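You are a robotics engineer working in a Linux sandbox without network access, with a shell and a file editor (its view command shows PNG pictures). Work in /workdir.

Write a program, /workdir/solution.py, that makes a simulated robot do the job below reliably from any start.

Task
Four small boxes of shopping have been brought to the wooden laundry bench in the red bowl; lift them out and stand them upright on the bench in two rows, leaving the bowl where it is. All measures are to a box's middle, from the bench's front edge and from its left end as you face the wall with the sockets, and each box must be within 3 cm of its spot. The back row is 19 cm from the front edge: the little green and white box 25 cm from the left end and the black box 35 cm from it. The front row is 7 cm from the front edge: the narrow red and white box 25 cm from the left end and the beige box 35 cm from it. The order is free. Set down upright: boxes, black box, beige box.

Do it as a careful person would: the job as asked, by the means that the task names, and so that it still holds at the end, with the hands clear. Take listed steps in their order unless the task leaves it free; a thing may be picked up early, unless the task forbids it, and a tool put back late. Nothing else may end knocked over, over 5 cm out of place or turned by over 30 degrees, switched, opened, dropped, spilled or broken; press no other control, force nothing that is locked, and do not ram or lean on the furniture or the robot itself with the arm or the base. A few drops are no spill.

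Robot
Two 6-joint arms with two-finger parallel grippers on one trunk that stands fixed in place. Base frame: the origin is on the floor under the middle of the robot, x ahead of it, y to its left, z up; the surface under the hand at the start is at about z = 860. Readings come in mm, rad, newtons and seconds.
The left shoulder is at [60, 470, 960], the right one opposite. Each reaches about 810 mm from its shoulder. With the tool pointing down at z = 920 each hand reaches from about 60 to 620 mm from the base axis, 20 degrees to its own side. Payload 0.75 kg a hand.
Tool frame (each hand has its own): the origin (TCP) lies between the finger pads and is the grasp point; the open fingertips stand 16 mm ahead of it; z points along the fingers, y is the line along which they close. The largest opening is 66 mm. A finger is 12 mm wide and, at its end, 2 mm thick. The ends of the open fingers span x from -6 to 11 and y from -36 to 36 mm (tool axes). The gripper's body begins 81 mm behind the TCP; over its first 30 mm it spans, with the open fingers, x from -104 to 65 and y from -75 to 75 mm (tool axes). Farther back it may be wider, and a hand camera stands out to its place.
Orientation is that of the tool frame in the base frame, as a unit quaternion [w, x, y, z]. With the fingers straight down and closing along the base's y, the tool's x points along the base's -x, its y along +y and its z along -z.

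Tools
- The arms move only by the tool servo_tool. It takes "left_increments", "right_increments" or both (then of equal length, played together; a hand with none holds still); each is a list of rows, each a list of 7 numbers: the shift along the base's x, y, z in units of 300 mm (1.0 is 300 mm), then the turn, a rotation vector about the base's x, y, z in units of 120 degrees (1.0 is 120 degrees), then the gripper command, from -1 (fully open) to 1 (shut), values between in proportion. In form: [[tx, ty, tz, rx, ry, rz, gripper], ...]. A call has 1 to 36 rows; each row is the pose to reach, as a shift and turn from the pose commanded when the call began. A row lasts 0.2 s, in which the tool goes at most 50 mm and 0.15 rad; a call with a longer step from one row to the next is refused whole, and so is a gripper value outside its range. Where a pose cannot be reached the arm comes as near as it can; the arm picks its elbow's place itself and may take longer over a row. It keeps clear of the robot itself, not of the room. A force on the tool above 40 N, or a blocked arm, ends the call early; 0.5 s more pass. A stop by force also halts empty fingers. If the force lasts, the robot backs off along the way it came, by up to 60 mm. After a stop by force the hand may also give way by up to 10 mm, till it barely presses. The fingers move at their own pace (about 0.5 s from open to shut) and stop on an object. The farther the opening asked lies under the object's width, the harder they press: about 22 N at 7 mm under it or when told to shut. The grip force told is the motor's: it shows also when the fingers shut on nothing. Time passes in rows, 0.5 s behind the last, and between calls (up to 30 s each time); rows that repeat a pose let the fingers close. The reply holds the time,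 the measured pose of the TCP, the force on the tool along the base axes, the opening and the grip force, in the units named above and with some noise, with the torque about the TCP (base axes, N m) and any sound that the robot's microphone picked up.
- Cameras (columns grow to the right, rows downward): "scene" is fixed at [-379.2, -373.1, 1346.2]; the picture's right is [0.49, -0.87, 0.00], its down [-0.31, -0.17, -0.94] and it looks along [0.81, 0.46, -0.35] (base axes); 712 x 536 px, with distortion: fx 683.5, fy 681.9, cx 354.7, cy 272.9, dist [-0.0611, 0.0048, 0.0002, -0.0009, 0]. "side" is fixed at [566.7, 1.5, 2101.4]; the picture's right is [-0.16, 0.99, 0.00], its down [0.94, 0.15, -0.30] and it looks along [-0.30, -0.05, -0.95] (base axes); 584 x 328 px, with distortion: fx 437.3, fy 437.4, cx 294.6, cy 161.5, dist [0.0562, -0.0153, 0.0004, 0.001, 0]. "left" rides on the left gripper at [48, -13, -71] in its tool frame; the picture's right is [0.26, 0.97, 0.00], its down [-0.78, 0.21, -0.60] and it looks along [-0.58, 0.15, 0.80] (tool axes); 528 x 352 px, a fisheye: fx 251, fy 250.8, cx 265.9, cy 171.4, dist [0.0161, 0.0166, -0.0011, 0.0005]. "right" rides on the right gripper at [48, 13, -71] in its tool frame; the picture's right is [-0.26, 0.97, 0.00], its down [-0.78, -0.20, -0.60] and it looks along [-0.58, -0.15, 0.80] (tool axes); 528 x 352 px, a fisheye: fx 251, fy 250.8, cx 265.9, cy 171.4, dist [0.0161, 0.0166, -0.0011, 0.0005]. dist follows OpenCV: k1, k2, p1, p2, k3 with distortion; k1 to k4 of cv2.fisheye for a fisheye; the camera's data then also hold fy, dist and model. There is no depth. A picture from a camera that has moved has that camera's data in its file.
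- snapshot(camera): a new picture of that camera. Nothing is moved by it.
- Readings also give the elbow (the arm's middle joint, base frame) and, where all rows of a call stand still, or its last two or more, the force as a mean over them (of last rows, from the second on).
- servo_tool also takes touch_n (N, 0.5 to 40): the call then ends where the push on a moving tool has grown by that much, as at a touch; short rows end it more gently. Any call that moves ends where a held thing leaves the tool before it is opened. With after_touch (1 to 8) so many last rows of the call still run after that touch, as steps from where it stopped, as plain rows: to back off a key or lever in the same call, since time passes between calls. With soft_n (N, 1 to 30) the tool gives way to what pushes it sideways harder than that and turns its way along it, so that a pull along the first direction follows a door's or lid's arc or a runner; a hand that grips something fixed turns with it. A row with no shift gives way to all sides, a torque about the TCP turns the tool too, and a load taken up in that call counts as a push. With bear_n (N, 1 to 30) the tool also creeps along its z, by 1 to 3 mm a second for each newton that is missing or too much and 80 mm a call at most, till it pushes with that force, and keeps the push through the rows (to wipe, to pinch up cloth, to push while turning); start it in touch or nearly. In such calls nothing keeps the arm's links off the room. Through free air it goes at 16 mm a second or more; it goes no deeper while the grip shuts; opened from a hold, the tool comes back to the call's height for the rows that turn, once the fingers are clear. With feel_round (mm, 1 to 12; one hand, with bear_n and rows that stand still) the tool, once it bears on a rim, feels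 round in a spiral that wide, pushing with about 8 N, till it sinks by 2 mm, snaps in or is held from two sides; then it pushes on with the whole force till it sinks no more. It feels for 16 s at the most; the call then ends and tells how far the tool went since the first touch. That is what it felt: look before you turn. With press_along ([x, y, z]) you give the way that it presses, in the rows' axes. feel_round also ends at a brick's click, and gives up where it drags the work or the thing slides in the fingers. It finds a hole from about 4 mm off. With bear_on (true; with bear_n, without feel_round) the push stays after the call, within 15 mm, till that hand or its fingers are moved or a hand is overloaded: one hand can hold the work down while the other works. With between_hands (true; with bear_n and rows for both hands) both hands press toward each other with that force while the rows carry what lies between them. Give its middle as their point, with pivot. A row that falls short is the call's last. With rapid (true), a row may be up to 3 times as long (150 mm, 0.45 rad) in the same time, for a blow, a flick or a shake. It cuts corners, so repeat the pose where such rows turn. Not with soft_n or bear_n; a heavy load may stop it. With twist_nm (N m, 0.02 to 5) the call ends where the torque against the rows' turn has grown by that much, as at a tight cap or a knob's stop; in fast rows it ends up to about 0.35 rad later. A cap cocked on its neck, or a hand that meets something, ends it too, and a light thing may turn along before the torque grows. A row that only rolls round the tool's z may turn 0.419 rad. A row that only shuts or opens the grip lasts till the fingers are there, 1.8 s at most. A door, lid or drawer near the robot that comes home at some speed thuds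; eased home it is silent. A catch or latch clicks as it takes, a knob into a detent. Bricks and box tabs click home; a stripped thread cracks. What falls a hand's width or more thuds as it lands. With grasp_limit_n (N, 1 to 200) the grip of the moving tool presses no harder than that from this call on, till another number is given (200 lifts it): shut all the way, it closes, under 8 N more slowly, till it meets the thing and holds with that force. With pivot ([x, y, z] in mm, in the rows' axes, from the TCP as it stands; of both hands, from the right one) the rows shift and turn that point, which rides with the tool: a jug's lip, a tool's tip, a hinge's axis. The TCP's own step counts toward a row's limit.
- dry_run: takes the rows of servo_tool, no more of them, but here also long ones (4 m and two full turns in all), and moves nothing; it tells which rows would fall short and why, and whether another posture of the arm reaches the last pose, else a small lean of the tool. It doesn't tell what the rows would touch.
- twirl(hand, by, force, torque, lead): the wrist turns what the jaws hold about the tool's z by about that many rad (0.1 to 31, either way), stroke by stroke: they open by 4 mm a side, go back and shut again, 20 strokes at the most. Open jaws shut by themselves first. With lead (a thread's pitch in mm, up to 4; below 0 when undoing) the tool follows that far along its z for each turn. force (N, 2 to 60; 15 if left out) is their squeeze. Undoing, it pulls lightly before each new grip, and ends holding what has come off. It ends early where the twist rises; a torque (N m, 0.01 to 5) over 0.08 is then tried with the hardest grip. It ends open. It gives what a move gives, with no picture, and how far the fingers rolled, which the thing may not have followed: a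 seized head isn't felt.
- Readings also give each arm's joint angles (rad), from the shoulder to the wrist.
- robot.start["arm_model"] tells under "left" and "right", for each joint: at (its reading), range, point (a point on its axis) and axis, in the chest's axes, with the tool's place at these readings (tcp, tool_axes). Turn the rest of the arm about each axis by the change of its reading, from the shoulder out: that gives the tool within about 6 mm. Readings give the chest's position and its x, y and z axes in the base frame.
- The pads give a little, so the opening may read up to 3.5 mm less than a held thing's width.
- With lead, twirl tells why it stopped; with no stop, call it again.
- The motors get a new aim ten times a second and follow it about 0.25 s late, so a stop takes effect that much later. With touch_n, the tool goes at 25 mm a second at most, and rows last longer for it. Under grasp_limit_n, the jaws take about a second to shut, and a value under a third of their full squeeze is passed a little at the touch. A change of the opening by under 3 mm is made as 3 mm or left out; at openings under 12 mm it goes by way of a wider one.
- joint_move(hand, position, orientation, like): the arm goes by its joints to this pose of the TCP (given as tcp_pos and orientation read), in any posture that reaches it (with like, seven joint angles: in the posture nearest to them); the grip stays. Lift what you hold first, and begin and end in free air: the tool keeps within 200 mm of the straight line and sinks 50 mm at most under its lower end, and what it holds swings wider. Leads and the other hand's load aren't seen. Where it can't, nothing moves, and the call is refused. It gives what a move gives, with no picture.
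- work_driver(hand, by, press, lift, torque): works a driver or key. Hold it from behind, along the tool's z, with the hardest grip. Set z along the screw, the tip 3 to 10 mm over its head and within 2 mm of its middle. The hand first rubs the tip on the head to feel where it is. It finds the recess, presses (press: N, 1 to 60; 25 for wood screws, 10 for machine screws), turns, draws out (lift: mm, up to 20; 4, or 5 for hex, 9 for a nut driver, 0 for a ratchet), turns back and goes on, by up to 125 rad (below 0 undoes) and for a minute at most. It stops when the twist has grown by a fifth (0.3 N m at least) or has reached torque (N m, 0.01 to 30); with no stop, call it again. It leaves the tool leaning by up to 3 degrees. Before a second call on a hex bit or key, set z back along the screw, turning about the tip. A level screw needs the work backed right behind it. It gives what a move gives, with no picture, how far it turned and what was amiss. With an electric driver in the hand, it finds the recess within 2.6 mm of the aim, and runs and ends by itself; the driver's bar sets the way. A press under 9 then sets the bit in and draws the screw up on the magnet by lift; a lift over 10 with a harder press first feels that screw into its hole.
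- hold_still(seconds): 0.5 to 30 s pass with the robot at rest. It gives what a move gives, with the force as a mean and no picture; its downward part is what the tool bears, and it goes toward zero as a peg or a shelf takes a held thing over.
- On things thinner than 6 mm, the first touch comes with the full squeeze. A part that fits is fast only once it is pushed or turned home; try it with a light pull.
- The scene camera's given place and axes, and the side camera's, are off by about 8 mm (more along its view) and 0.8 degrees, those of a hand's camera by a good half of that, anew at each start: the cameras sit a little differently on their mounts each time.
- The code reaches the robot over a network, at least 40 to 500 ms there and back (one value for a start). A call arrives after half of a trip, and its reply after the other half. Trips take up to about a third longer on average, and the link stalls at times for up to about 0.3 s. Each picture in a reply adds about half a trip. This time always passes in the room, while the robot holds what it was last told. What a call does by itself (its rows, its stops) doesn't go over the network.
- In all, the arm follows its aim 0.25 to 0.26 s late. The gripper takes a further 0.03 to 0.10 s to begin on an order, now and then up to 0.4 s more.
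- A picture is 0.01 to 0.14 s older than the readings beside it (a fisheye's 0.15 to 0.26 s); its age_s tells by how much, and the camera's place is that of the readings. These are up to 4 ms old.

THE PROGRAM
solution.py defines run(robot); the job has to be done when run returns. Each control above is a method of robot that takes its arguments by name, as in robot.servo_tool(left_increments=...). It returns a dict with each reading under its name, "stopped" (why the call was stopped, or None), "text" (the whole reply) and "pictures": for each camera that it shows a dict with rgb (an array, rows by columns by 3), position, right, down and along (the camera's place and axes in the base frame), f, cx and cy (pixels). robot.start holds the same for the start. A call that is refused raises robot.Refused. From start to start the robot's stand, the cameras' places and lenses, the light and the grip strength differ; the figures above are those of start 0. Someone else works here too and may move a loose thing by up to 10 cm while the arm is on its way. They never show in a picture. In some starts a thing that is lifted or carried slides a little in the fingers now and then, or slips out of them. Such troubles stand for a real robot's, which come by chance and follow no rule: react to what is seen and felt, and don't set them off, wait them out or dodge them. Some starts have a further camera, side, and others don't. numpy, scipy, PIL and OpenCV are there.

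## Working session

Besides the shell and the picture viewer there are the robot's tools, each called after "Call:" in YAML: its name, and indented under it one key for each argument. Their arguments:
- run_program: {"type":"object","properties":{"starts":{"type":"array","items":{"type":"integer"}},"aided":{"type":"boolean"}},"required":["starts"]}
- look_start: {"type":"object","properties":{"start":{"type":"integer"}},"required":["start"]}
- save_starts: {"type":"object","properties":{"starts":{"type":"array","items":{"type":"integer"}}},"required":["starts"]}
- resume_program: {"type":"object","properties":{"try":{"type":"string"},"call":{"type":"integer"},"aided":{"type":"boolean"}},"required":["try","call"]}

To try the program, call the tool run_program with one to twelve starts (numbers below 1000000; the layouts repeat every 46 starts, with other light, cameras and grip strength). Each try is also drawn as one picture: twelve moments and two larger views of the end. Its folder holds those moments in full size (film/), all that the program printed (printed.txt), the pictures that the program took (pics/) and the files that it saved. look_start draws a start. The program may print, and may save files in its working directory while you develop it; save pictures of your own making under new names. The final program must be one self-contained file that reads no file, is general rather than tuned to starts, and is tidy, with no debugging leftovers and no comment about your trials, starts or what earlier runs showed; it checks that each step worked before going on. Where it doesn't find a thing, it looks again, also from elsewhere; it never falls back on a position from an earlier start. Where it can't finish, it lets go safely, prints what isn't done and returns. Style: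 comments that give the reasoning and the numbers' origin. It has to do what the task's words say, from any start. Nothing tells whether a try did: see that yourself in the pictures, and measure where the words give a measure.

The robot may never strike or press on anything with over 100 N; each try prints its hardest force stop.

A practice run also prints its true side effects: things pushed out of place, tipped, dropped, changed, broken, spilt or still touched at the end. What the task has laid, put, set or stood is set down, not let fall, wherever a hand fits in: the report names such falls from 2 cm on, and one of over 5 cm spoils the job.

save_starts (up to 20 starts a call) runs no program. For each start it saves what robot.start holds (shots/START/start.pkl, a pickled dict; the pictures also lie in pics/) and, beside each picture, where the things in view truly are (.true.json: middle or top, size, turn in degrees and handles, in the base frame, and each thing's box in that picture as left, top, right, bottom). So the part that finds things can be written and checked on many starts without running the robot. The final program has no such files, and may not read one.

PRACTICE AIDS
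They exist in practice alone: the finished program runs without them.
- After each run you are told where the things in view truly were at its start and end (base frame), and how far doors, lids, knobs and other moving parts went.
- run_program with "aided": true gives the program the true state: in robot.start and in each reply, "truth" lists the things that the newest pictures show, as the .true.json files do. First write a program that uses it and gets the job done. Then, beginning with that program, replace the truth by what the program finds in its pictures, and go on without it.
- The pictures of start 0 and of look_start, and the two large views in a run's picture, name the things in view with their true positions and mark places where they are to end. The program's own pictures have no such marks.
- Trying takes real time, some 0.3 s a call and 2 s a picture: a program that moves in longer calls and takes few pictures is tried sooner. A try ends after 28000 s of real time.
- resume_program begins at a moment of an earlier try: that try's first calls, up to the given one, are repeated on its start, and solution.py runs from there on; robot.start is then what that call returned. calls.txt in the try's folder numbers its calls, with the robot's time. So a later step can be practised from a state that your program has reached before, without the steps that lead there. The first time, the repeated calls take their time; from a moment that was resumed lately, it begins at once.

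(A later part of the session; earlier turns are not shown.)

View /workdir/view/a.png

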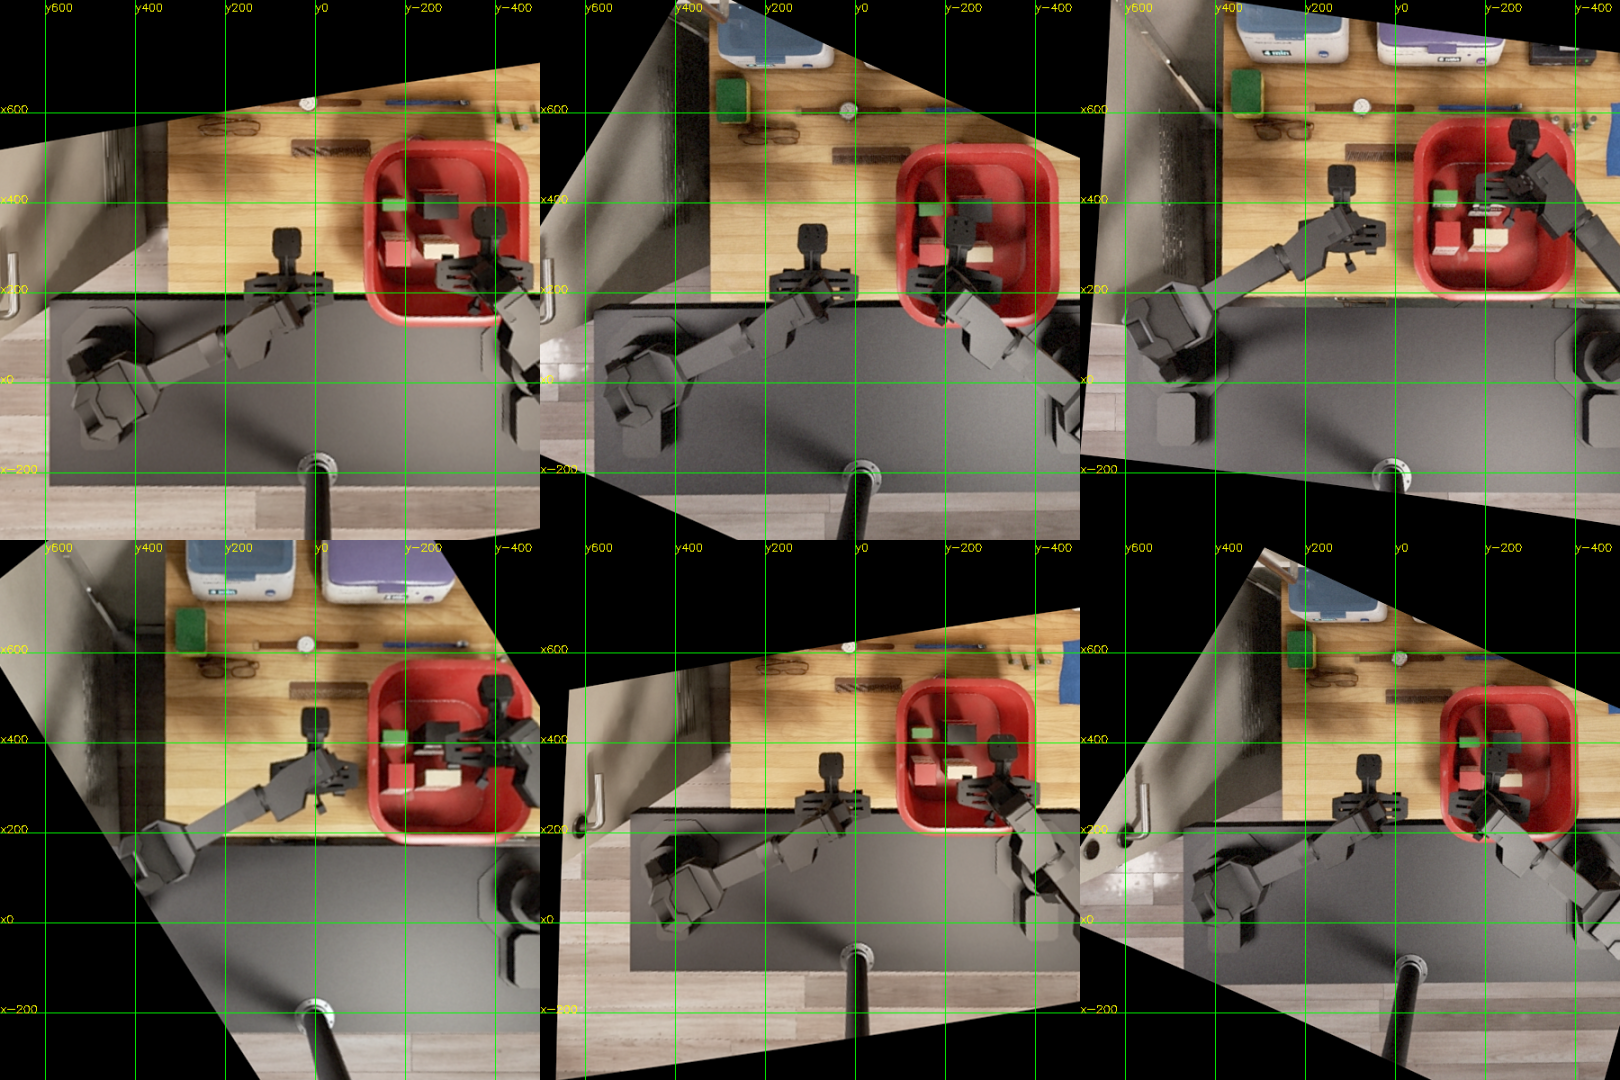

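```bash
cd /workdir; mkdir -p src; cat > src/a_head.py <<'E'
"""Lift four boxes out of the red bowl and stand them in two rows on the bench.

Neither arm reaches both the bowl and all four spots, so a box goes straight to
its spot where one arm can do that with room to spare, and otherwise by way of a
place on the bench that both arms reach.  Everything is located with the hand
cameras, by fitting the outlines of the boxes, the bowl and the bench to the
pictures.  Lengths are in mm; a pose is a 4 x 4 matrix in the base frame.
"""
import itertools

import cv2
import numpy as np
from scipy.optimize import least_squares
from scipy.spatial.transform import Rotation

# ---------------------------------------------------------------- the job

# Each box: its size (through the two labelled faces, across them, height) and
# its spot (from the bench's front edge, from its left end), as the task gives it.
SIZES = {"black": (50, 70, 100), "red": (50, 50, 120),
         "green": (25, 50, 70), "beige": (30, 70, 100)}
SPOTS = {"black": (190, 350), "red": (70, 250),
         "green": (190, 250), "beige": (70, 350)}

BENCH_Z = 860.0          # the surface under the hands, from the robot's description
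BENCH_FREE = 285.0       # oddments lie on the bench from this far behind its edge
BOWL_FLOOR_Z = BENCH_Z + 4.0
RIM_Z = BENCH_Z + 150.0
# The bowl (360 x 320 x 150) is a rectangle with these half sides, grown outward
# by the first number of each pair at the height given by the second.
BOWL_CORE = np.array([95.0, 75.0])
BOWL_WALL = np.array([[45, BENCH_Z + 2], [69, RIM_Z - 3], [82, RIM_Z - 4], [82, RIM_Z - 14]])

OPEN = 66.0              # the gripper's largest opening
TIP = 16.0               # the fingertips stand this far ahead of the TCP


# ---------------------------------------------------------------- geometry

def turn(vector):
    return Rotation.from_rotvec(vector).as_matrix()


def turn_of(matrix):
    return Rotation.from_matrix(matrix).as_rotvec()


def pose(place=(0, 0, 0), axes=np.eye(3)):
    """One pose, or a stack of them where place or axes are stacks."""
    place, axes = np.asarray(place, float), np.asarray(axes, float)
    result = np.zeros(np.broadcast_shapes(place.shape[:-1], axes.shape[:-2]) + (4, 4))
    result[..., :3, :3], result[..., :3, 3], result[..., 3, 3] = axes, place, 1
    return result


def yawed(angle):
    return turn(np.multiply.outer(angle, [0, 0, 1.0]))


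def yaw_of(frame):
    return np.arctan2(frame[1, 0], frame[0, 0])


def inverse(frame):
    return np.linalg.inv(frame)


def carry(frames, points):
    """Points given in a frame (or in each of a stack of frames), in the base frame."""
    return points @ np.swapaxes(frames[..., :3, :3], -1, -2) + frames[..., None, :3, 3]


def raised(frame, height):
    return pose((0, 0, height)) @ frame


def backed(tool, distance):
    """The tool drawn back along its fingers."""
    return tool @ pose((0, 0, -distance))


def hand_axes(yaw, lean):
    """Fingers down and closing along y, leant toward the camera's side, then yawed."""
    return yawed(yaw) @ turn([0, -lean, 0]) @ np.diag([-1.0, 1, -1])


def between(frames, step=12.0, step_turn=0.07):
    """Closely spaced poses along straight lines from each frame to the next."""
    path = [frames[0][None]]
    for a, b in zip(frames, frames[1:]):
        shift, spin = b[:3, 3] - a[:3, 3], turn_of(b[:3, :3] @ a[:3, :3].T)
        count = int(max(np.linalg.norm(shift) / step, np.linalg.norm(spin) / step_turn)) + 1
        part = np.arange(1, count + 1)[:, None] / count
        path.append(pose(a[:3, 3] + part * shift, turn(part * spin) @ a[:3, :3]))
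    return np.concatenate(path)


def rounded_distance(points, half):
    """Signed distance of points from a centred rectangle or cuboid."""
    over = np.abs(points) - half
    return np.linalg.norm(np.maximum(over, 0), axis=-1) + np.minimum(over.max(axis=-1), 0)


class Box:
    def __init__(self, name):
        self.name = name
        self.size = np.array(SIZES[name], float)
        self.frame = None            # at its middle; None while it has not been found

    def height(self, frame=None):
        """Its extent in the vertical."""
        frame = self.frame if frame is None else frame
        return np.abs(frame[2, :3]) @ self.size

    def balls(self):
        """Small spheres (x, y, z, radius) along its outline."""
        half = self.size / 2 - 4
        grid = itertools.product((-1, 0, 1), (-1, 0, 1), (-1, -0.5, 0, 0.5, 1))
        return np.array([[*(half * g), 5] for g in grid if g[0] or g[1]])


class World:
    """What is known of the bench, the bowl and the boxes."""

    def __init__(self):
        self.bench = None            # at the front left corner; x to the wall, y to the left
        self.bowl = None             # on the bench, under the bowl's middle
        self.boxes = {name: Box(name) for name in SIZES}

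    def spot(self, box, half_turn=False):
        back, along = SPOTS[box.name]
        return self.bench @ pose((back, -along, box.size[2] / 2), yawed(np.pi * half_turn))

    def bowl_offset(self, points):
        """How far outside the bowl's core rectangle the points lie."""
        return rounded_distance(carry(inverse(self.bowl), points)[..., :2], BOWL_CORE)

    def room(self, points, without=None, floor=True):
        """Distance from each point to the nearest thing that must not be touched."""
        flat = points.reshape(-1, 3)
        section = np.c_[self.bowl_offset(flat), flat[:, 2]]
        gaps = []
        for a, b in zip(BOWL_WALL, BOWL_WALL[1:]):
            part = np.clip((section - a) @ (b - a) / np.sum((b - a) ** 2), 0, 1)
            gaps.append(np.linalg.norm(section - a - part[:, None] * (b - a), axis=1) - 3)
        x, y, z = carry(inverse(self.bench), flat).T
        gaps.append(np.maximum(BENCH_FREE - x, z - 55))     # comb, watch, glasses: under 55 mm
        gaps.append(480 - x)                                # the appliances at the wall
        gaps.append(np.maximum(-x, 210 - 0.4 * x - y))      # the door beyond the left end
        if floor:
            gaps.append(flat[:, 2] - BOWL_FLOOR_Z)
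        for box in self.boxes.values():
            if box is not without and box.frame is not None:
                gaps.append(rounded_distance(carry(inverse(box.frame), flat), box.size / 2))
        return np.min(gaps, axis=0).reshape(points.shape[:-1])
E
cat > src/b_arm.py <<'E'


# ---------------------------------------------------------------- the arms' build

class Linkage:
    """An arm's kinematics and bulk, from robot.start["arm_model"]."""

    def __init__(self, side, start):
        model = start["arm_model"][side]
        self.side = side
        self.points = np.array(model["point"]) + start["chest position"]
        self.axes = np.array(model["axis"])
        self.angles = np.array(model["at"])
        self.limits = np.array(model["range"])
        self.shoulder, elbow, wrist = self.points[[1, 3, 5]]
        self.upper = np.linalg.norm(elbow - self.shoulder)
        self.fore = np.linalg.norm(wrist - elbow)
        self.hand = np.linalg.norm(np.add(model["tcp"], start["chest position"]) - wrist)
        # Short of straight by 20 mm the elbow still has 30 degrees of bend to work with.
        self.reach = self.upper + self.fore - 20

    def joint_lines(self, angles):
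        """A point on each joint's axis, and that axis, at these joint readings."""
        moved, points, axes = np.eye(4), [], []
        for point, axis, change in zip(self.points, self.axes, angles - self.angles):
            points.append(moved[:3, :3] @ point + moved[:3, 3])
            axes.append(moved[:3, :3] @ axis)
            spin = turn(axis * change)
            moved = moved @ pose(point - spin @ point, spin)
        return np.array(points), np.array(axes)

    def stretch(self, tools):
        """The vector from the shoulder to the wrist."""
        return tools[..., :3, 3] - self.hand * tools[..., :3, 2] - self.shoulder

    def drawn_in(self, tools):
        """The poses, pulled toward the shoulder as far as is needed to reach them."""
        stretch = self.stretch(tools)
        excess = np.maximum(1 - self.reach / np.linalg.norm(stretch, axis=-1, keepdims=True), 0)
        return pose(-excess * stretch) @ tools

    def posture(self, tools):
        """Wrist and elbow places (elbow up), and the wrist's three joint angles."""
        stretch = self.stretch(tools)
        length = np.linalg.norm(stretch, axis=-1)
        heading = np.arctan2(stretch[:, 1], stretch[:, 0])
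        opening = (self.upper ** 2 + length ** 2 - self.fore ** 2) / (2 * self.upper * length)
        rise = np.arcsin(stretch[:, 2] / length) + np.arccos(np.clip(opening, -1, 1))
        elbow = self.upper * np.c_[np.cos(rise) * np.cos(heading),
                                   np.cos(rise) * np.sin(heading), np.sin(rise)]
        along = stretch - elbow
        along /= np.linalg.norm(along, axis=1, keepdims=True)
        across = np.c_[-np.sin(heading), np.cos(heading), 0 * heading]
        local = np.stack([np.cross(across, along), across, along], axis=1) @ tools[:, :3, :3]
        joints = np.c_[np.arctan2(local[:, 1, 2], local[:, 0, 2]),
                       np.arccos(np.clip(local[:, 2, 2], -1, 1)),
                       np.arctan2(local[:, 2, 1], -local[:, 2, 0])]
        return stretch + self.shoulder, elbow + self.shoulder, joints

    def reaches(self, tools):
        """Whether each pose is in reach, with the wrist away from its stops and from straight."""
        length = np.linalg.norm(self.stretch(tools), axis=-1)
        roll, pitch, spin = self.posture(tools)[2].T
        return ((length < self.reach + 0.1) & (length > 230) & (np.abs(roll) < 1.5)
                & (pitch > 0.45) & (pitch < self.limits[5, 1] - 0.1)
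                & (np.abs(spin) < self.limits[6, 1] - 0.25))

    def body_balls(self):
        """Spheres (x, y, z, radius; tool frame) that fill the gripper's body.

        They span what the robot's description gives: the rail, 150 mm long and 81 mm
        behind the TCP, the camera out to x = 65 and the block opposite it to x = -104.
        """
        rail = [[x, y, -97, 17] for y, xs in ((0, (-24, 16)), (30, (-20, 14)), (60, (-10, 8)))
                for x in xs]
        mirrored = np.array(rail + [[-85, 8, -114, 23]])
        camera = [50, 13 if self.side == "right" else -13, -75, 15]
        middle = [camera, [-50, 0, -122, 18], [0, 0, -130, 30], [0, 0, -165, 34], [0, 0, -200, 45]]
        return np.unique(np.vstack([mirrored, mirrored * [1, -1, 1, 1], middle]), axis=0)

    def room(self, world, tools, opening, box=None):
        """The clearance of the arm at each pose; the fingers may be at the given box."""
        body, fingers = self.body_balls(), finger_balls(opening)
        wrist, elbow, _ = self.posture(tools)
        # The forearm is about 70 mm thick; the upper arm stands over the robot's own table.
        part = np.array([0.2, 0.4, 0.6, 0.8, 1.0])[:, None]
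        links = wrist[:, None] + part * (elbow - wrist)[:, None]
        return np.min([(world.room(carry(tools, body[:, :3])) - body[:, 3]).min(axis=1),
                       (world.room(carry(tools, fingers[:, :3]), box) - fingers[:, 3]).min(axis=1),
                       (world.room(links) - 36).min(axis=1)], axis=0)


def finger_balls(opening):
    """Spheres that fill the fingers, which thicken from 2 mm at the tip to 30 mm."""
    one = np.array([[2, 0, 10, 6], [2, 3, -5, 8], [2, 8, -22, 11], [2, 14, -42, 15],
                    [2, 15, -64, 17]]) + [0, opening / 2, 0, 0]
    return np.vstack([one, one * [1, -1, 1, 1]])
E
cat > src/c_plan.py <<'E'


# ---------------------------------------------------------------- planning

AMPLE_ROOM = 22.0        # more clearance than this is no better: the arm's errors are smaller
LEAST_ROOM = 6.0         # no move is made with less
TRAVEL_Z = RIM_Z + 55    # the TCP's height for an empty hand, well over the rim
BACK_OFF = 75.0          # a hand comes and goes along its fingers over this length


class Transfer:
    """One arm takes a box by one grip and stands it at one place."""

    def __init__(self, linkage, grip, opening, place, merit):
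        self.linkage, self.opening, self.place, self.merit = linkage, opening, place, merit
        self.grip = grip             # the tool's pose in the box's frame


def grips_for(box, frame):
    """Ways to pinch a box that rests at frame: (tool in the box's frame, opening, penalty)."""
    top = frame[:3, 3] + [0, 0, box.height(frame) / 2]
    for axis in (0, 1):
        if box.size[axis] > OPEN - 12 or abs(frame[2, axis]) > 0.5:
            continue
        heading = np.arctan2(frame[1, axis], frame[0, axis])
        for yaw, lean, depth in itertools.product(
                (heading - np.pi / 2, heading + np.pi / 2), range(-15, 50, 5), (12, 22)):
            tool = pose(top - [0, 0, depth], hand_axes(yaw, np.radians(lean)))
            # Deep grips hold best; a slight lean shows the camera two faces; a narrow
            # side leaves more play between the open fingers.
            penalty = (22 - depth) * 0.3 + abs(lean - 15) * 0.1 + box.size[axis] * 0.12
            yield inverse(frame) @ tool, min(OPEN, box.size[axis] + 26), penalty


def way_out(linkage, tool):
    """The path of an open hand from a box up to the travelling height."""
    clear = backed(tool, BACK_OFF)
    top = raised(clear, max(TRAVEL_Z - clear[2, 3], 0))
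    return linkage.drawn_in(between([tool, clear, top]))


def way_across(world, linkage, box, grip, start, place):
    """The lowest clear path that carries a box from start to place, and its clearance."""
    balls, best = box.balls(), (None, -np.inf)
    for lift in (30, 60, 100, 125, 145, 175):
        level = BENCH_Z + lift + max(box.height(start), box.height(place)) / 2
        frames = between([start, raised(start, max(level - start[2, 3], 0)),
                          raised(place, level - place[2, 3]), place])
        tools = linkage.drawn_in(frames @ grip)
        if not linkage.reaches(tools).all():
            continue
        frames = tools @ inverse(grip)
        load = (world.room(carry(frames, balls[:, :3]), box, floor=False) - balls[:, 3]).min(axis=1)
        # A box may start out close to a neighbour or the bowl's wall; while it goes
        # straight up it only has to come no closer.
        rising = np.linalg.norm(frames[:, :2, 3] - start[:2, 3], axis=1) < 3
        load[rising & (load > min(load[0], 2) - 3)] = AMPLE_ROOM
        kept, box.frame = box.frame, None
        room = min(load.min(), linkage.room(world, tools, box.size[0]).min())
        box.frame = kept
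        if room > best[1] + 1:
            best = tools, room
        if room >= AMPLE_ROOM:
            break
    return best


def standing_room(world, linkage, box, frames, grips, opening):
    """Clearance of a hand that has the box at each frame; -inf out of reach."""
    tools = frames @ grips
    room = np.full(len(tools), -np.inf)
    usable = linkage.reaches(raised(tools, 25)) & linkage.reaches(tools) & (tools[:, 2, 2] < -0.5)
    if usable.any():
        # A nearly straight arm is less sure of its place: count that as lost room.
        slack = linkage.reach - np.linalg.norm(linkage.stretch(tools[usable]), axis=1)
        room[usable] = np.minimum(linkage.room(world, tools[usable], opening, box), 10 + slack / 2)
    return room


def transfer_options(world, linkage, box, start, places):
    """Transfers from start to any of places that fit at both ends, the best first."""
    options = []
    for grip, opening, penalty in grips_for(box, start):
        taking = standing_room(world, linkage, box, start[None], grip, opening)[0]
        if taking < LEAST_ROOM:
            continue
        setting = standing_room(world, linkage, box, places, grip, opening)
        spin = np.linalg.norm(turn_of(places[:, :3, :3] @ start[:3, :3].T), axis=1)
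        merit = np.minimum(min(taking, AMPLE_ROOM), setting) - penalty - 2 * spin
        options += [Transfer(linkage, grip, opening, places[k], merit[k])
                    for k in np.flatnonzero(setting >= LEAST_ROOM)]
    return sorted(options, key=lambda option: -option.merit)


def whole_room(world, box, start, transfer):
    """The least clearance of a transfer: coming, carrying and going."""
    linkage, kept = transfer.linkage, box.frame
    rooms = [way_across(world, linkage, box, transfer.grip, start, transfer.place)[1]]
    for box.frame in (start, transfer.place):
        path = way_out(linkage, box.frame @ transfer.grip)
        fits = linkage.reaches(path).all()
        rooms.append(linkage.room(world, path, transfer.opening, box).min() if fits else -np.inf)
    box.frame = kept
    return min(min(rooms), AMPLE_ROOM)


def plan_direct(world, linkages, box, start):
    """The best single transfer from start to the box's spot, and its clearance."""
    spots = np.array([world.spot(box), world.spot(box, half_turn=True)])
    options = [option for linkage in linkages
               for option in transfer_options(world, linkage, box, start, spots)[:4]]
    rated = [(option, whole_room(world, box, start, option)) for option in options]
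    return max(rated, key=lambda pair: pair[1] + pair[0].merit, default=(None, -np.inf))


def relay_places(world, linkages, box):
    """Free upright places on the bench that both arms may reach."""
    grid = np.array(list(itertools.product(range(55, 240, 15), range(-800, -60, 15),
                                           np.radians(range(-90, 90, 15)))))
    places = world.bench @ pose(np.c_[grid[:, :2], np.full(len(grid), box.size[2] / 2)],
                                yawed(grid[:, 2]))
    for linkage in linkages:
        span = np.linalg.norm(places[:, :2, 3] - linkage.shoulder[:2], axis=1)
        places = places[span < linkage.reach + linkage.hand / 2]
    places = places[world.bowl_offset(places[:, :3, 3]) > 100]
    balls = box.balls()
    gaps = world.room(carry(places, balls[:, :3]), box, floor=False) - balls[:, 3]
    return places[gaps.min(axis=1) > AMPLE_ROOM]


def plan_relay(world, linkages, box):
    """The best transfer to a place from which the box can go on to its spot."""
    places = relay_places(world, linkages, box)
    best = None, -np.inf
    for linkage in linkages:
        tried = []
        for option in transfer_options(world, linkage, box, box.frame, places):
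            if sum(np.linalg.norm(option.place[:2, 3] - other) < 20 for other in tried) >= 2:
                continue
            tried.append(option.place[:2, 3])
            room = whole_room(world, box, box.frame, option)
            if room > best[1] + 1:
                kept, box.frame = box.frame, option.place
                room = min(room, plan_direct(world, linkages, box, option.place)[1])
                box.frame = kept
            if room > best[1] + 1:
                best = option, room
            if best[1] > AMPLE_ROOM - 1 or len(tried) >= 12:
                break
    return best


def plan(world, linkages, box):
    """The next transfer for a box, and its clearance; (None, -inf) if there is none."""
    direct = plan_direct(world, linkages, box, box.frame)
    if direct[1] >= AMPLE_ROOM - 6:
        return direct
    relay = plan_relay(world, linkages, box)
    # A second grip is worth its own risk only for clearly more room.
    return relay if relay[1] > direct[1] + 4 else direct
E
cat > dev/load.py <<'E'
import glob,types,sys
def load(parts=None):
    m=types.ModuleType('sol')
    for f in sorted(glob.glob('/workdir/src/*.py')):
        if parts is None or f.split('/')[-1][0] in parts: exec(compile(open(f).read(),f,'exec'),m.__dict__)
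    return m
E
cat > dev/plantest.py <<'E'
import sys,pickle,time
sys.path.insert(0,'/workdir/dev')
from load import *
import numpy as np
S=load('abc')
np.set_printoptions(precision=0,suppress=True,linewidth=200)
st=pickle.load(open('shots/0/start.pkl','rb'))
L=[S.Linkage(h,st) for h in('left','right')]
def desc(T):
    y=T[:3,1]; yaw=np.degrees(np.arctan2(-y[0],y[1])); lean=np.degrees(np.arcsin(-T[2,0]))
    return f'{T[:3,3]} yaw {yaw:.0f} lean {lean:.0f}'
for d in (0,50,100):
    w=S.World(); w.bench=S.pose((210,330+d,860)); w.bowl=S.pose((360,-250+d,860))
    for n,(x,y) in dict(red=(315,-160),green=(405,-160),black=(405,-250),beige=(315,-250)).items():
        b=w.boxes[n]; b.frame=S.pose((x,y+d,864+b.size[2]/2))
    print('d',d)
    for n in sys.argv[1].split(','):
        b=w.boxes[n]
        for k in range(3):
            t=time.time(); tr,room=S.plan(w,L,b)
            if tr is None: print('  ',n,'NONE'); b.frame=w.spot(b); break
            print('  ',n,tr.linkage.side,'room %.1f'%room,desc(b.frame@tr.grip),'->',desc(tr.place@tr.grip),'%.1fs'%(time.time()-t))
            b.frame=tr.place
            if np.linalg.norm(b.frame[:3,3]-w.spot(b)[:3,3])<1: break
E
python3 dev/plantest.py black,red,green,beige
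```

```text
d 0
   black right room 22.0 [ 405. -250.  952.] yaw 90 lean 15 -> [265.  25. 948.] yaw 90 lean 15 1.6s
   black left room 22.0 [265.  25. 938.] yaw -90 lean 25 -> [400. -20. 938.] yaw -90 lean 25 0.2s
   red right room 22.0 [ 315. -160.  962.] yaw 90 lean 20 -> [280.  80. 958.] yaw 90 lean 20 0.2s
   green right room 11.1 [ 405. -160.  912.] yaw 90 lean 15 -> [265.  10. 908.] yaw 30 lean 15 1.7s
   green left room 12.0 [265.  10. 908.] yaw 30 lean 15 -> [400.  80. 908.] yaw -90 lean 15 1.5s
   beige right room 19.0 [ 315. -250.  942.] yaw -90 lean -0 -> [280. -20. 938.] yaw -90 lean -0 0.2s
d 50
   black right room 22.0 [ 405. -200.  952.] yaw 90 lean 20 -> [265.  75. 948.] yaw 90 lean 20 0.7s
   black left room 22.0 [265.  75. 938.] yaw -90 lean 15 -> [400.  30. 938.] yaw -90 lean 15 0.1s
   red right room 22.0 [ 315. -110.  972.] yaw 90 lean 35 -> [280. 130. 968.] yaw 90 lean 35 0.2s
   green right room 11.1 [ 405. -110.  912.] yaw 90 lean 15 -> [265.  60. 908.] yaw 30 lean 15 1.6s
   green left room 12.0 [265.  60. 908.] yaw 30 lean 15 -> [400. 130. 908.] yaw -90 lean 15 1.3s
   beige right room 15.4 [ 315. -200.  942.] yaw 90 lean 10 -> [265.  45. 938.] yaw 60 lean 10 0.9s
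   beige left room 21.6 [265.  45. 938.] yaw 60 lean -10 -> [280.  30. 938.] yaw 90 lean -10 0.2s
d 100
   black right room 18.4 [ 405. -150.  952.] yaw 90 lean 35 -> [265. 155. 948.] yaw 75 lean 35 0.9s
   black left room 22.0 [265. 155. 938.] yaw -105 lean 15 -> [400.  80. 938.] yaw -90 lean 15 0.2s
   red right room 21.4 [315. -60. 962.] yaw 90 lean 30 -> [265. 125. 958.] yaw 75 lean 30 1.2s
   red left room 22.0 [265. 125. 958.] yaw -105 lean 15 -> [280. 180. 958.] yaw -90 lean 15 0.3s
   green right room 9.5 [405. -60. 912.] yaw 90 lean 35 -> [265. 110. 908.] yaw 15 lean 35 1.7s
   green left room 10.7 [265. 110. 908.] yaw 15 lean 40 -> [400. 180. 908.] yaw -90 lean 40 1.0s
   beige right room 9.8 [ 315. -150.  942.] yaw 90 lean 25 -> [325. 110. 938.] yaw 60 lean 25 1.5s
   beige left room 13.3 [325. 110. 948.] yaw 60 lean 15 -> [280.  80. 948.] yaw -90 lean 15 1.2s
```

```bash
cd /workdir; cat > dev/ordertest.py <<'E'
import sys,pickle,time,itertools
sys.path.insert(0,'/workdir/dev')
from load import *
import numpy as np
S=load('abc')
st=pickle.load(open('shots/0/start.pkl','rb'))
L=[S.Linkage(h,st) for h in('left','right')]
P=dict(red=(315,-160),green=(405,-160),black=(405,-250),beige=(315,-250))
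res={}
for d in (0,50,100):
    memo={}
    for k in range(4):
      for done in itertools.combinations(P,k):
        for n in P:
            if n in done: continue
            w=S.World(); w.bench=S.pose((210,330+d,860)); w.bowl=S.pose((360,-250+d,860))
            for m,(x,y) in P.items():
                b=w.boxes[m]; b.frame=w.spot(b) if m in done else S.pose((x,y+d,864+b.size[2]/2))
            memo[frozenset(done),n]=S.plan(w,L,w.boxes[n])[1]
    for o in itertools.permutations(P):
        res.setdefault(o,[]).append([memo[frozenset(o[:k]),o[k]] for k in range(4)])
for o,v in sorted(res.items(),key=lambda kv:-np.min(kv[1]))[:8]: print(o,np.round(v).tolist())
E
time python3 dev/ordertest.py
```

```text
('black', 'red', 'green', 'beige') [[22.0, 22.0, 11.0, 19.0], [22.0, 22.0, 11.0, 15.0], [18.0, 21.0, 10.0, 10.0]]
('black', 'green', 'red', 'beige') [[22.0, 10.0, 22.0, 19.0], [22.0, 10.0, 22.0, 15.0], [18.0, 10.0, 21.0, 10.0]]
('black', 'green', 'beige', 'red') [[22.0, 10.0, 19.0, 22.0], [22.0, 10.0, 22.0, 22.0], [18.0, 10.0, 8.0, 22.0]]
('red', 'green', 'black', 'beige') [[22.0, 12.0, 3.0, 19.0], [22.0, 10.0, 11.0, 15.0], [21.0, -3.0, 9.0, 10.0]]
('green', 'red', 'black', 'beige') [[8.0, 22.0, 3.0, 19.0], [8.0, 22.0, 11.0, 15.0], [-3.0, 21.0, 9.0, 10.0]]
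('green', 'black', 'red', 'beige') [[8.0, 22.0, 22.0, 19.0], [8.0, 22.0, 22.0, 15.0], [-3.0, 18.0, 21.0, 10.0]]
('green', 'black', 'beige', 'red') [[8.0, 22.0, 19.0, 22.0], [8.0, 22.0, 22.0, 22.0], [-3.0, 18.0, 8.0, 22.0]]
('red', 'black', 'green', 'beige') [[22.0, 16.0, 11.0, 19.0], [22.0, 11.0, 11.0, 15.0], [21.0, -4.0, 10.0, 10.0]]
real	1m18.589s
user	1m22.105s
sys	0m0.629s
```

```bash
cd /workdir; df -h . | tail -1; cat > dev/logger.py <<'E'


# ---- development logging
import pickle as _pickle, traceback as _tb
_LOG=[]
def NOTE(tag,**k): _LOG.append(('note',tag,k))
def _slim(r):
    r=dict(r); r['pictures']={c:{**{k:v for k,v in p.items() if k!='rgb'},'png':cv2.imencode('.png',p['rgb'])[1]} for c,p in r.get('pictures',{}).items()}
    return r
class _Rec:
    def __init__(s,robot): s._r=robot; s.start=robot.start; s.Refused=robot.Refused; _LOG.append(('start',{},_slim(robot.start)))
    def __getattr__(s,n):
        f=getattr(s._r,n)
        def g(**k):
            r=f(**k); _LOG.append((n,k,_slim(r))); return r
        return g
_run=run
def run(robot):
    try: _run(_Rec(robot))
    except Exception: print(_tb.format_exc())
    finally: _pickle.dump(_LOG,open('log.pkl','wb'))
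E
cat > dev/aided1.py <<'E'

NAMES={'black':'black dye box','red':'laces box','green':'floss box','beige':'plasters box'}
def tool_of(r,side):
    w,x,y,z=r[side+'_orientation']
    return pose(r[side+'_tcp_pos'],Rotation.from_quat([x,y,z,w]).as_matrix())
def viewpoint(target,distance,yaw,slant):
    axes=hand_axes(yaw,slant-np.radians(18))
    sight=np.array([-np.sin(np.radians(18)),0,np.cos(np.radians(18))])
    return pose(np.asarray(target)-axes@(np.array([48,0,-71])+distance*sight),axes)
class Arm:
    def __init__(s,robot,side):
        s.robot,s.side=robot,side; s.linkage=Linkage(side,robot.start); s.reading=robot.start
        s.command=tool_of(robot.start,side); s.opening=OPEN
    def follow(s,path,hold=2,**opt):
        path=list(path)+[path[-1]]*hold
        for k in range(0,len(path),36):
            part=np.array(path[k:k+36])
            rows=np.c_[(part[:,:3,3]-s.command[:3,3])/300,turn_of(part[:,:3,:3]@s.command[:3,:3].T)/np.radians(120),np.full(len(part),1-2*s.opening/OPEN)]
            s.reading=s.robot.servo_tool(**{s.side+'_increments':rows.tolist()},**opt)
            s.command=part[-1]
            if s.reading['stopped']:
                print('STOP',s.side,s.reading['stopped']); s.command=tool_of(s.reading,s.side); return False
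        return True
    def go(s,*frames,step=20,**opt):
        return s.follow(s.linkage.drawn_in(between([s.command,*frames],step,0.1))[1:],**opt)
    def err(s,T):
        M=tool_of(s.reading,s.side)
        return T[:3,3]-M[:3,3],turn_of(T[:3,:3]@M[:3,:3].T)
    def trim(s,T,n=3):
        for k in range(n+1):
            e,w=s.err(T); NOTE('trim',k=k,e=e,w=np.degrees(w),side=s.side)
            if k==n or (np.linalg.norm(e)<1.5 and np.linalg.norm(w)<0.02): break
            s.go(pose(s.command[:3,3]+e,turn(w)@s.command[:3,:3]))
    def snap(s,tag):
        NOTE('snap',what=tag,side=s.side); return s.robot.snapshot(camera=s.side)
    def travel(s,T):
        up=lambda F: raised(F,max(TRAVEL_Z-F[2,3],0))
        s.go(up(s.command),up(T),T,step=30)
def run(robot):
    arms={h:Arm(robot,h) for h in('left','right')}; L=[a.linkage for a in arms.values()]
    w=World()
    def take(r):
        for t in r['truth']:
            for n,m in NAMES.items():
                if t['name']==m: w.boxes[n].frame=pose(t['centre'],yawed(np.radians(t['yaw']+90)))
            if t['name']=='washing up bowl':
                w.bowl=pose(t['centre'][:2]+[860]); w.bench=pose((210,t['centre'][1]+580,860))
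    take(robot.start)
    l,r=arms['left'],arms['right']; c=w.bench[:3,3]; b=w.bowl[:3,3]
    rad=np.radians
    for T in (viewpoint((280,220,860),380,0,0),viewpoint(c+[30,-220,0],250,rad(-90),0),viewpoint(c+[150,-20,0],250,0,0),viewpoint(c+[20,-30,0],280,rad(-45),rad(10))):
        l.travel(T); l.snap('bench')
    park={'left':pose(c+[90,-20,230],hand_axes(0,0)),'right':viewpoint(b+[0,0,100],250,rad(45),0)}
    l.travel(park['left'])
    for T in (viewpoint((350,-200,960),310,0,0),viewpoint(b+[0,30,100],260,rad(45),rad(10)),viewpoint(b+[0,30,100],240,rad(90),rad(20))):
        r.travel(T); take(r.snap('bowl'))
    for n in ('black','red','green','beige'):
        box=w.boxes[n]
        for leg in range(3):
            tr,room=plan(w,L,box)
            if tr is None: print('no plan',n); break
            a=arms[tr.linkage.side]; o=arms['left' if a is r else 'right']
            if np.linalg.norm(o.command[:3,3]-park[o.side][:3,3])>1: o.travel(park[o.side])
            NOTE('transfer',box=n,side=a.side,room=room)
            G=box.frame@tr.grip; a.opening=tr.opening
            a.travel(backed(G,BACK_OFF)); take(a.snap('hover '+n))
            G=box.frame@tr.grip
            near=backed(G,50); a.go(near,step=12); a.trim(near); take(a.snap('near '+n))
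            off=inverse(near)@G
            a.go(a.command@off,step=10); a.trim(G,2); a.snap('around '+n)
            a.opening=0; a.follow([a.command],hold=6,grasp_limit_n=12)
            NOTE('grip',w=a.reading[a.side+'_width'],f=a.reading[a.side+'_grasp_force'])
            a.snap('gripped '+n)
            path,_=way_across(w,a.linkage,box,tr.grip,box.frame,tr.place)
            off=a.command[:3,3]-G[:3,3]
            a.follow(path[1:4]); a.snap('lifted '+n)
            a.follow(path[4:-2]); P=tr.place@tr.grip; a.trim(path[-3],1); a.snap('over '+n)
            for k in range(3):
                d=(15,8,8)[k] if k else tool_of(a.reading,a.side)[2,3]-P[2,3]-6
                a.go(raised(a.command,-d),step=5)
                NOTE('down',dz=tool_of(a.reading,a.side)[2,3]-P[2,3],cz=a.command[2,3]-P[2,3],F=a.reading[a.side+'_wrist_force'])
                if k==1: break
            a.snap('down '+n)
            a.opening=tr.opening; a.follow([a.command],hold=4); 
            box.frame=tr.place
            a.go(backed(P,BACK_OFF),step=12); take(a.snap('after '+n))
            print(n,a.side,'placed',(box.frame[:3,3]-tr.place[:3,3]).round(),end='; ')
            a.follow(way_out(a.linkage,P)[6:])
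            if np.linalg.norm(box.frame[:3,3]-w.spot(box)[:3,3])<20: break
    r.travel(park['right'])
    for T in (viewpoint(c+[130,-300,90],260,rad(-90),rad(15)),viewpoint(c+[130,-300,90],260,rad(-30),rad(15))):
        l.travel(T); l.snap('final')
E
cat src/a_head.py src/b_arm.py src/c_plan.py dev/aided1.py dev/logger.py > solution.py
```

```text
/dev/vda        252G  1.5G   80G   2% /
```

Call:
run_program:
  starts: [1]
  aided: true

```text
start 1: the program ran to its end; ended at 257 s after 141 calls; force stops 1, the hardest at 40 N; side effects: bowl was pushed out of place; floss box was dropped, not set down; bowl was to be left alone; floss box was let fall 5 cm into its place; picture: runs/004_start1/film.png
truly, at the start (base frame, mm): laces box middle [315.0, -60.0, 924.0], turned -90.0 degrees; floss box middle [405.0, -60.0, 899.0], turned -90.0 degrees; black dye box middle [405.0, -150.0, 914.0], turned -90.0 degrees; plasters box middle [315.0, -150.0, 914.0], turned -90.0 degrees; washing up bowl middle [360.0, -150.0, 935.0], turned 0.0 degrees; comb middle [520.0, 70.0, 862.0], turned -90.0 degrees; folded glasses middle [570.0, 290.0, 881.0], turned -90.0 degrees; wristwatch middle [620.0, 120.0, 865.0], turned -90.0 degrees; toothbrush middle [620.0, -143.0, 869.0], turned 180.0 degrees; laundry bench left top drawer middle [399.0, 125.0, 659.0], slid to 0.0 (shut 0.0, open 390.0); rechargeable battery middle [580.0, -300.0, 885.0], turned -90.0 degrees; rechargeable battery middle [565.0, -340.0, 885.0], turned -90.0 degrees; ultrasonic cleaner start button middle [712.0, 200.0, 915.0], slid to -0.0 (shut 0.0, open 3.0); sponge middle [643.0, 371.0, 876.0]
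truly, at the end (base frame, mm): laces box middle [281.0, 198.0, 920.0], turned -94.0 degrees; laundry bench top [441.0, -470.0, 860.0], turned -90.0 degrees; floss box middle [224.0, 136.0, 895.0], turned -162.0 degrees; black dye box middle [392.0, 119.0, 910.0], turned -94.0 degrees; plasters box middle [299.0, -93.0, 914.0], turned -68.0 degrees; washing up bowl middle [340.0, -75.0, 935.0], turned 22.0 degrees; comb middle [520.0, 70.0, 862.0], turned -90.0 degrees; rechargeable battery middle [580.0, -300.0, 885.0], turned -90.0 degrees; toothbrush middle [620.0, -143.0, 869.0], turned 180.0 degrees; folded glasses middle [570.0, 290.0, 881.0], turned -90.0 degrees; rechargeable battery middle [565.0, -340.0, 885.0], turned -90.0 degrees; wristwatch middle [620.0, 120.0, 865.0], turned -90.0 degrees; rechargeable battery middle [580.0, -380.0, 885.0], turned -90.0 degrees; ultraviolet steriliser start button middle [707.0, -140.0, 900.0], slid to -0.0 (shut 0.0, open 3.0); ultrasonic cleaner start button middle [712.0, 200.0, 915.0], slid to -0.0 (shut 0.0, open 3.0)
truly, parts that move: laundry bench left top drawer slides from 0 (shut) to 390 (open) mm: 0 at the start, 0 to 0 on the way, 0 at the end; ultrasonic cleaner start button slides from 0 (shut) to 3 (open) mm: -0 at the start, -0 to -0 on the way, -0 at the end; bathroom door handle turns from 0 (shut) to 40 (open) degrees: -0 at the start, -0 to -0 on the way, -0 at the end; bathroom door turns from 0 (shut) to 100 (open) degrees: 92 at the start, 92 to 92 on the way, 92 at the end; ultrasonic cleaner lid turns from 0 (shut) to 100 (open) degrees: -0 at the start, -0 to -0 on the way, -0 at the end; ultraviolet steriliser start button slides from 0 (shut) to 3 (open) mm: -0 at the start, -0 to -0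 on the way, -0 at the end; battery charger contact lid turns from 0 (shut) to 160 (open) degrees: -0 at the start, -0 to -0 on the way, -0 at the end; ultraviolet steriliser lid turns from 0 (shut) to 100 (open) degrees: -0 at the start, -0 to -0 on the way, -0 at the end
black right placed [-11.   2.   0.]; black left placed [4. 0. 0.]; red right placed [-18.  -8.   1.]; red left placed [2. 0. 0.]; STOP right stopped in row 3 (right hand): the force on the tool passed its limit at 40 N (the readings are from after the stop); the commanded pose is now the measured one
green right placed [-41.  11.   0.]; no plan green
no plan beige
```

View /workdir/runs/004_start1/film.png

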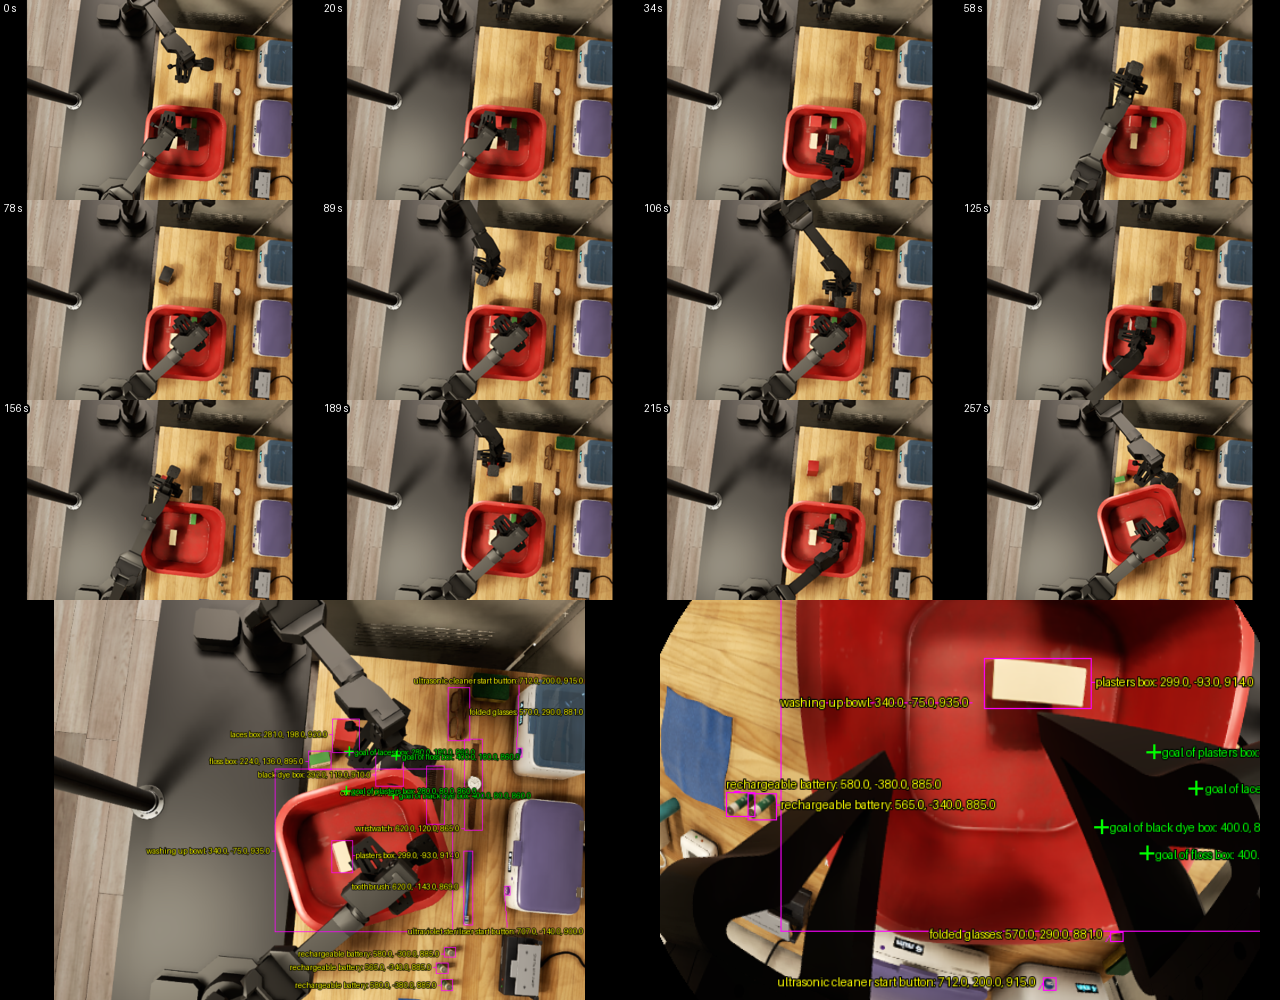

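```bash
cd /workdir; cat > dev/showlog.py <<'E'
import sys,pickle,numpy as np
np.set_printoptions(precision=1,suppress=True,linewidth=220)
log=pickle.load(open(sys.argv[1]+'/log.pkl','rb'))
skip=sys.argv[2].split(',') if len(sys.argv)>2 else []
call=-1
for e in log:
    if e[0]=='note':
        if e[1] in skip: continue
        print(call,e[1],*[f'{k}={np.round(v,1) if not isinstance(v,str) else v}' for k,v in e[2].items()])
    else:
        call+=1
        if e[2].get('stopped'): print(call,'t',e[2]['time'],'STOPPED',e[2]['stopped'][:100])
        if 'sound' in e[2]['text']: print(call,[l for l in e[2]['text'].split('\n') if 'sound' in l])
E
python3 dev/showlog.py runs/004_start1 snap | head -120
```

```text
15 transfer box=black side=right room=18.4
18 trim k=0 e=[  8.8 -36.6   7.9] w=[-4.9 -1.2 -0.8] side=right
19 trim k=1 e=[ 0.1 -1.  15.6] w=[ 0.7 -1.7  0.2] side=right
20 trim k=2 e=[ 1.5 -0.1  1.1] w=[ 0.1 -0.2  0. ] side=right
21 trim k=3 e=[ 0.2 -0.6 -1.3] w=[ 0.  -0.1 -0.1] side=right
23 trim k=0 e=[ -3.7   3.6 -16.3] w=[-0.7  1.8  0.1] side=right
24 trim k=1 e=[-0.6  0.   0.4] w=[-0.3  0.1  0. ] side=right
26 grip w=49.5 f=9.6
31 trim k=0 e=[  9.3 -37.3  18.1] w=[-4.1  0.3 -0.6] side=right
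32 trim k=1 e=[ 1.6 -1.8 22.4] w=[ 1.6 -0.6 -0.1] side=right
34 down dz=1.9 cz=46.6 F=[-1.1 -0.7 -8.9]
35 down dz=-0.7 cz=38.6 F=[ 9.8 28.4  0.9]
41 transfer box=black side=left room=22.0
44 trim k=0 e=[-0.7 -2.1 -7.1] w=[-0.  -1.1 -0.1] side=left
45 trim k=1 e=[ 0.9 -0.1 -0. ] w=[ 0.3 -0.4  0.3] side=left
47 trim k=0 e=[-0.3  0.3  0.1] w=[ 0.2 -0.2  0.2] side=left
49 grip w=48.6 f=9.3
53 trim k=0 e=[ 3.3 -2.3  0.2] w=[-0.2 -1.9  0.5] side=left
54 trim k=1 e=[-2.4 -0.5  0. ] w=[ 0.2 -0.1  0. ] side=left
56 down dz=10.7 cz=6.2 F=[ 2.2 -0.5  6.5]
57 down dz=1.5 cz=-1.8 F=[ 1.8 -1.6  6. ]
63 transfer box=red side=right room=21.4
66 trim k=0 e=[  8.7 -37.2   7.1] w=[-5.2 -1.1 -0.5] side=right
67 trim k=1 e=[-0.3 -4.9  5.7] w=[ 0.3 -0.3 -0.3] side=right
68 trim k=2 e=[-0.2  1.6  7.6] w=[ 1.1 -0.6 -0.1] side=right
69 trim k=3 e=[0.4 2.2 1.1] w=[ 0.4 -0.1  0.1] side=right
71 trim k=0 e=[ -1.5   6.4 -12.1] w=[-1.   1.   0.5] side=right
72 trim k=1 e=[1.6 3.1 4.7] w=[ 0.1 -0.6  0. ] side=right
73 trim k=2 e=[ 0.1 -1.   0.7] w=[ 0.3  0.1 -0.1] side=right
75 grip w=50.6 f=9.4
80 trim k=0 e=[  8.8 -38.5  22.6] w=[-3.8  0.4 -0.5] side=right
81 trim k=1 e=[ 1.7 -0.6 16.2] w=[ 1.2 -0.9  0. ] side=right
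83 down dz=7.3 cz=44.9 F=[ 7.5 20.7 -1.5]
84 down dz=2.3 cz=36.9 F=[ 6.8 22.8  2.2]
90 transfer box=red side=left room=22.0
93 trim k=0 e=[-0.9 -2.4 -6. ] w=[ 0.  -1.2  0.4] side=left
94 trim k=1 e=[ 0.4  0.7 -0.3] w=[ 0.2 -0.3  0.1] side=left
96 trim k=0 e=[-1.   0.4 -0.3] w=[-0.  -0.  -0.2] side=left
98 grip w=49.1 f=9.9
102 trim k=0 e=[ 1.3 -0.7  3.3] w=[-0.9 -2.2  0.4] side=left
103 trim k=1 e=[-0.6 -0.3  0.6] w=[ 0.2 -0.3 -0.1] side=left
105 down dz=11.0 cz=9.9 F=[ 6.8 -6.2  2.9]
106 down dz=6.1 cz=1.9 F=[1.5 1.4 3.4]
112 transfer box=green side=right room=10.7
115 trim k=0 e=[ 11.4 -35.   12.6] w=[-4.5 -1.7 -0.7] side=right
116 trim k=1 e=[-2.1 -4.8 12.4] w=[ 0.1 -0.3 -0.2] side=right
117 trim k=2 e=[-0.2 -0.2  0.1] w=[ 0.2 -0.3 -0.2] side=right
119 trim k=0 e=[ 0.5  8.6 -9.7] w=[-0.2  0.3 -0. ] side=right
120 trim k=1 e=[ 0.3  0.3 -0.3] w=[-0.2  0.2 -0.1] side=right
122 grip w=24.2 f=10.0
127 trim k=0 e=[ 11.7 -24.  -38.2] w=[-1.4  4.7 -0.8] side=right
128 trim k=1 e=[  9.8  -5.  -30.5] w=[-0.6  2.2 -3.4] side=right
130 t 235.5 STOPPED stopped in row 3 (right hand): the force on the tool passed its limit at 40 N (the readings are from
130 down dz=55.6 cz=55.6 F=[ -3.8 -22.8  -5.1]
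131 down dz=55.3 cz=47.6 F=[ 1.3 25.2 12.2]
```

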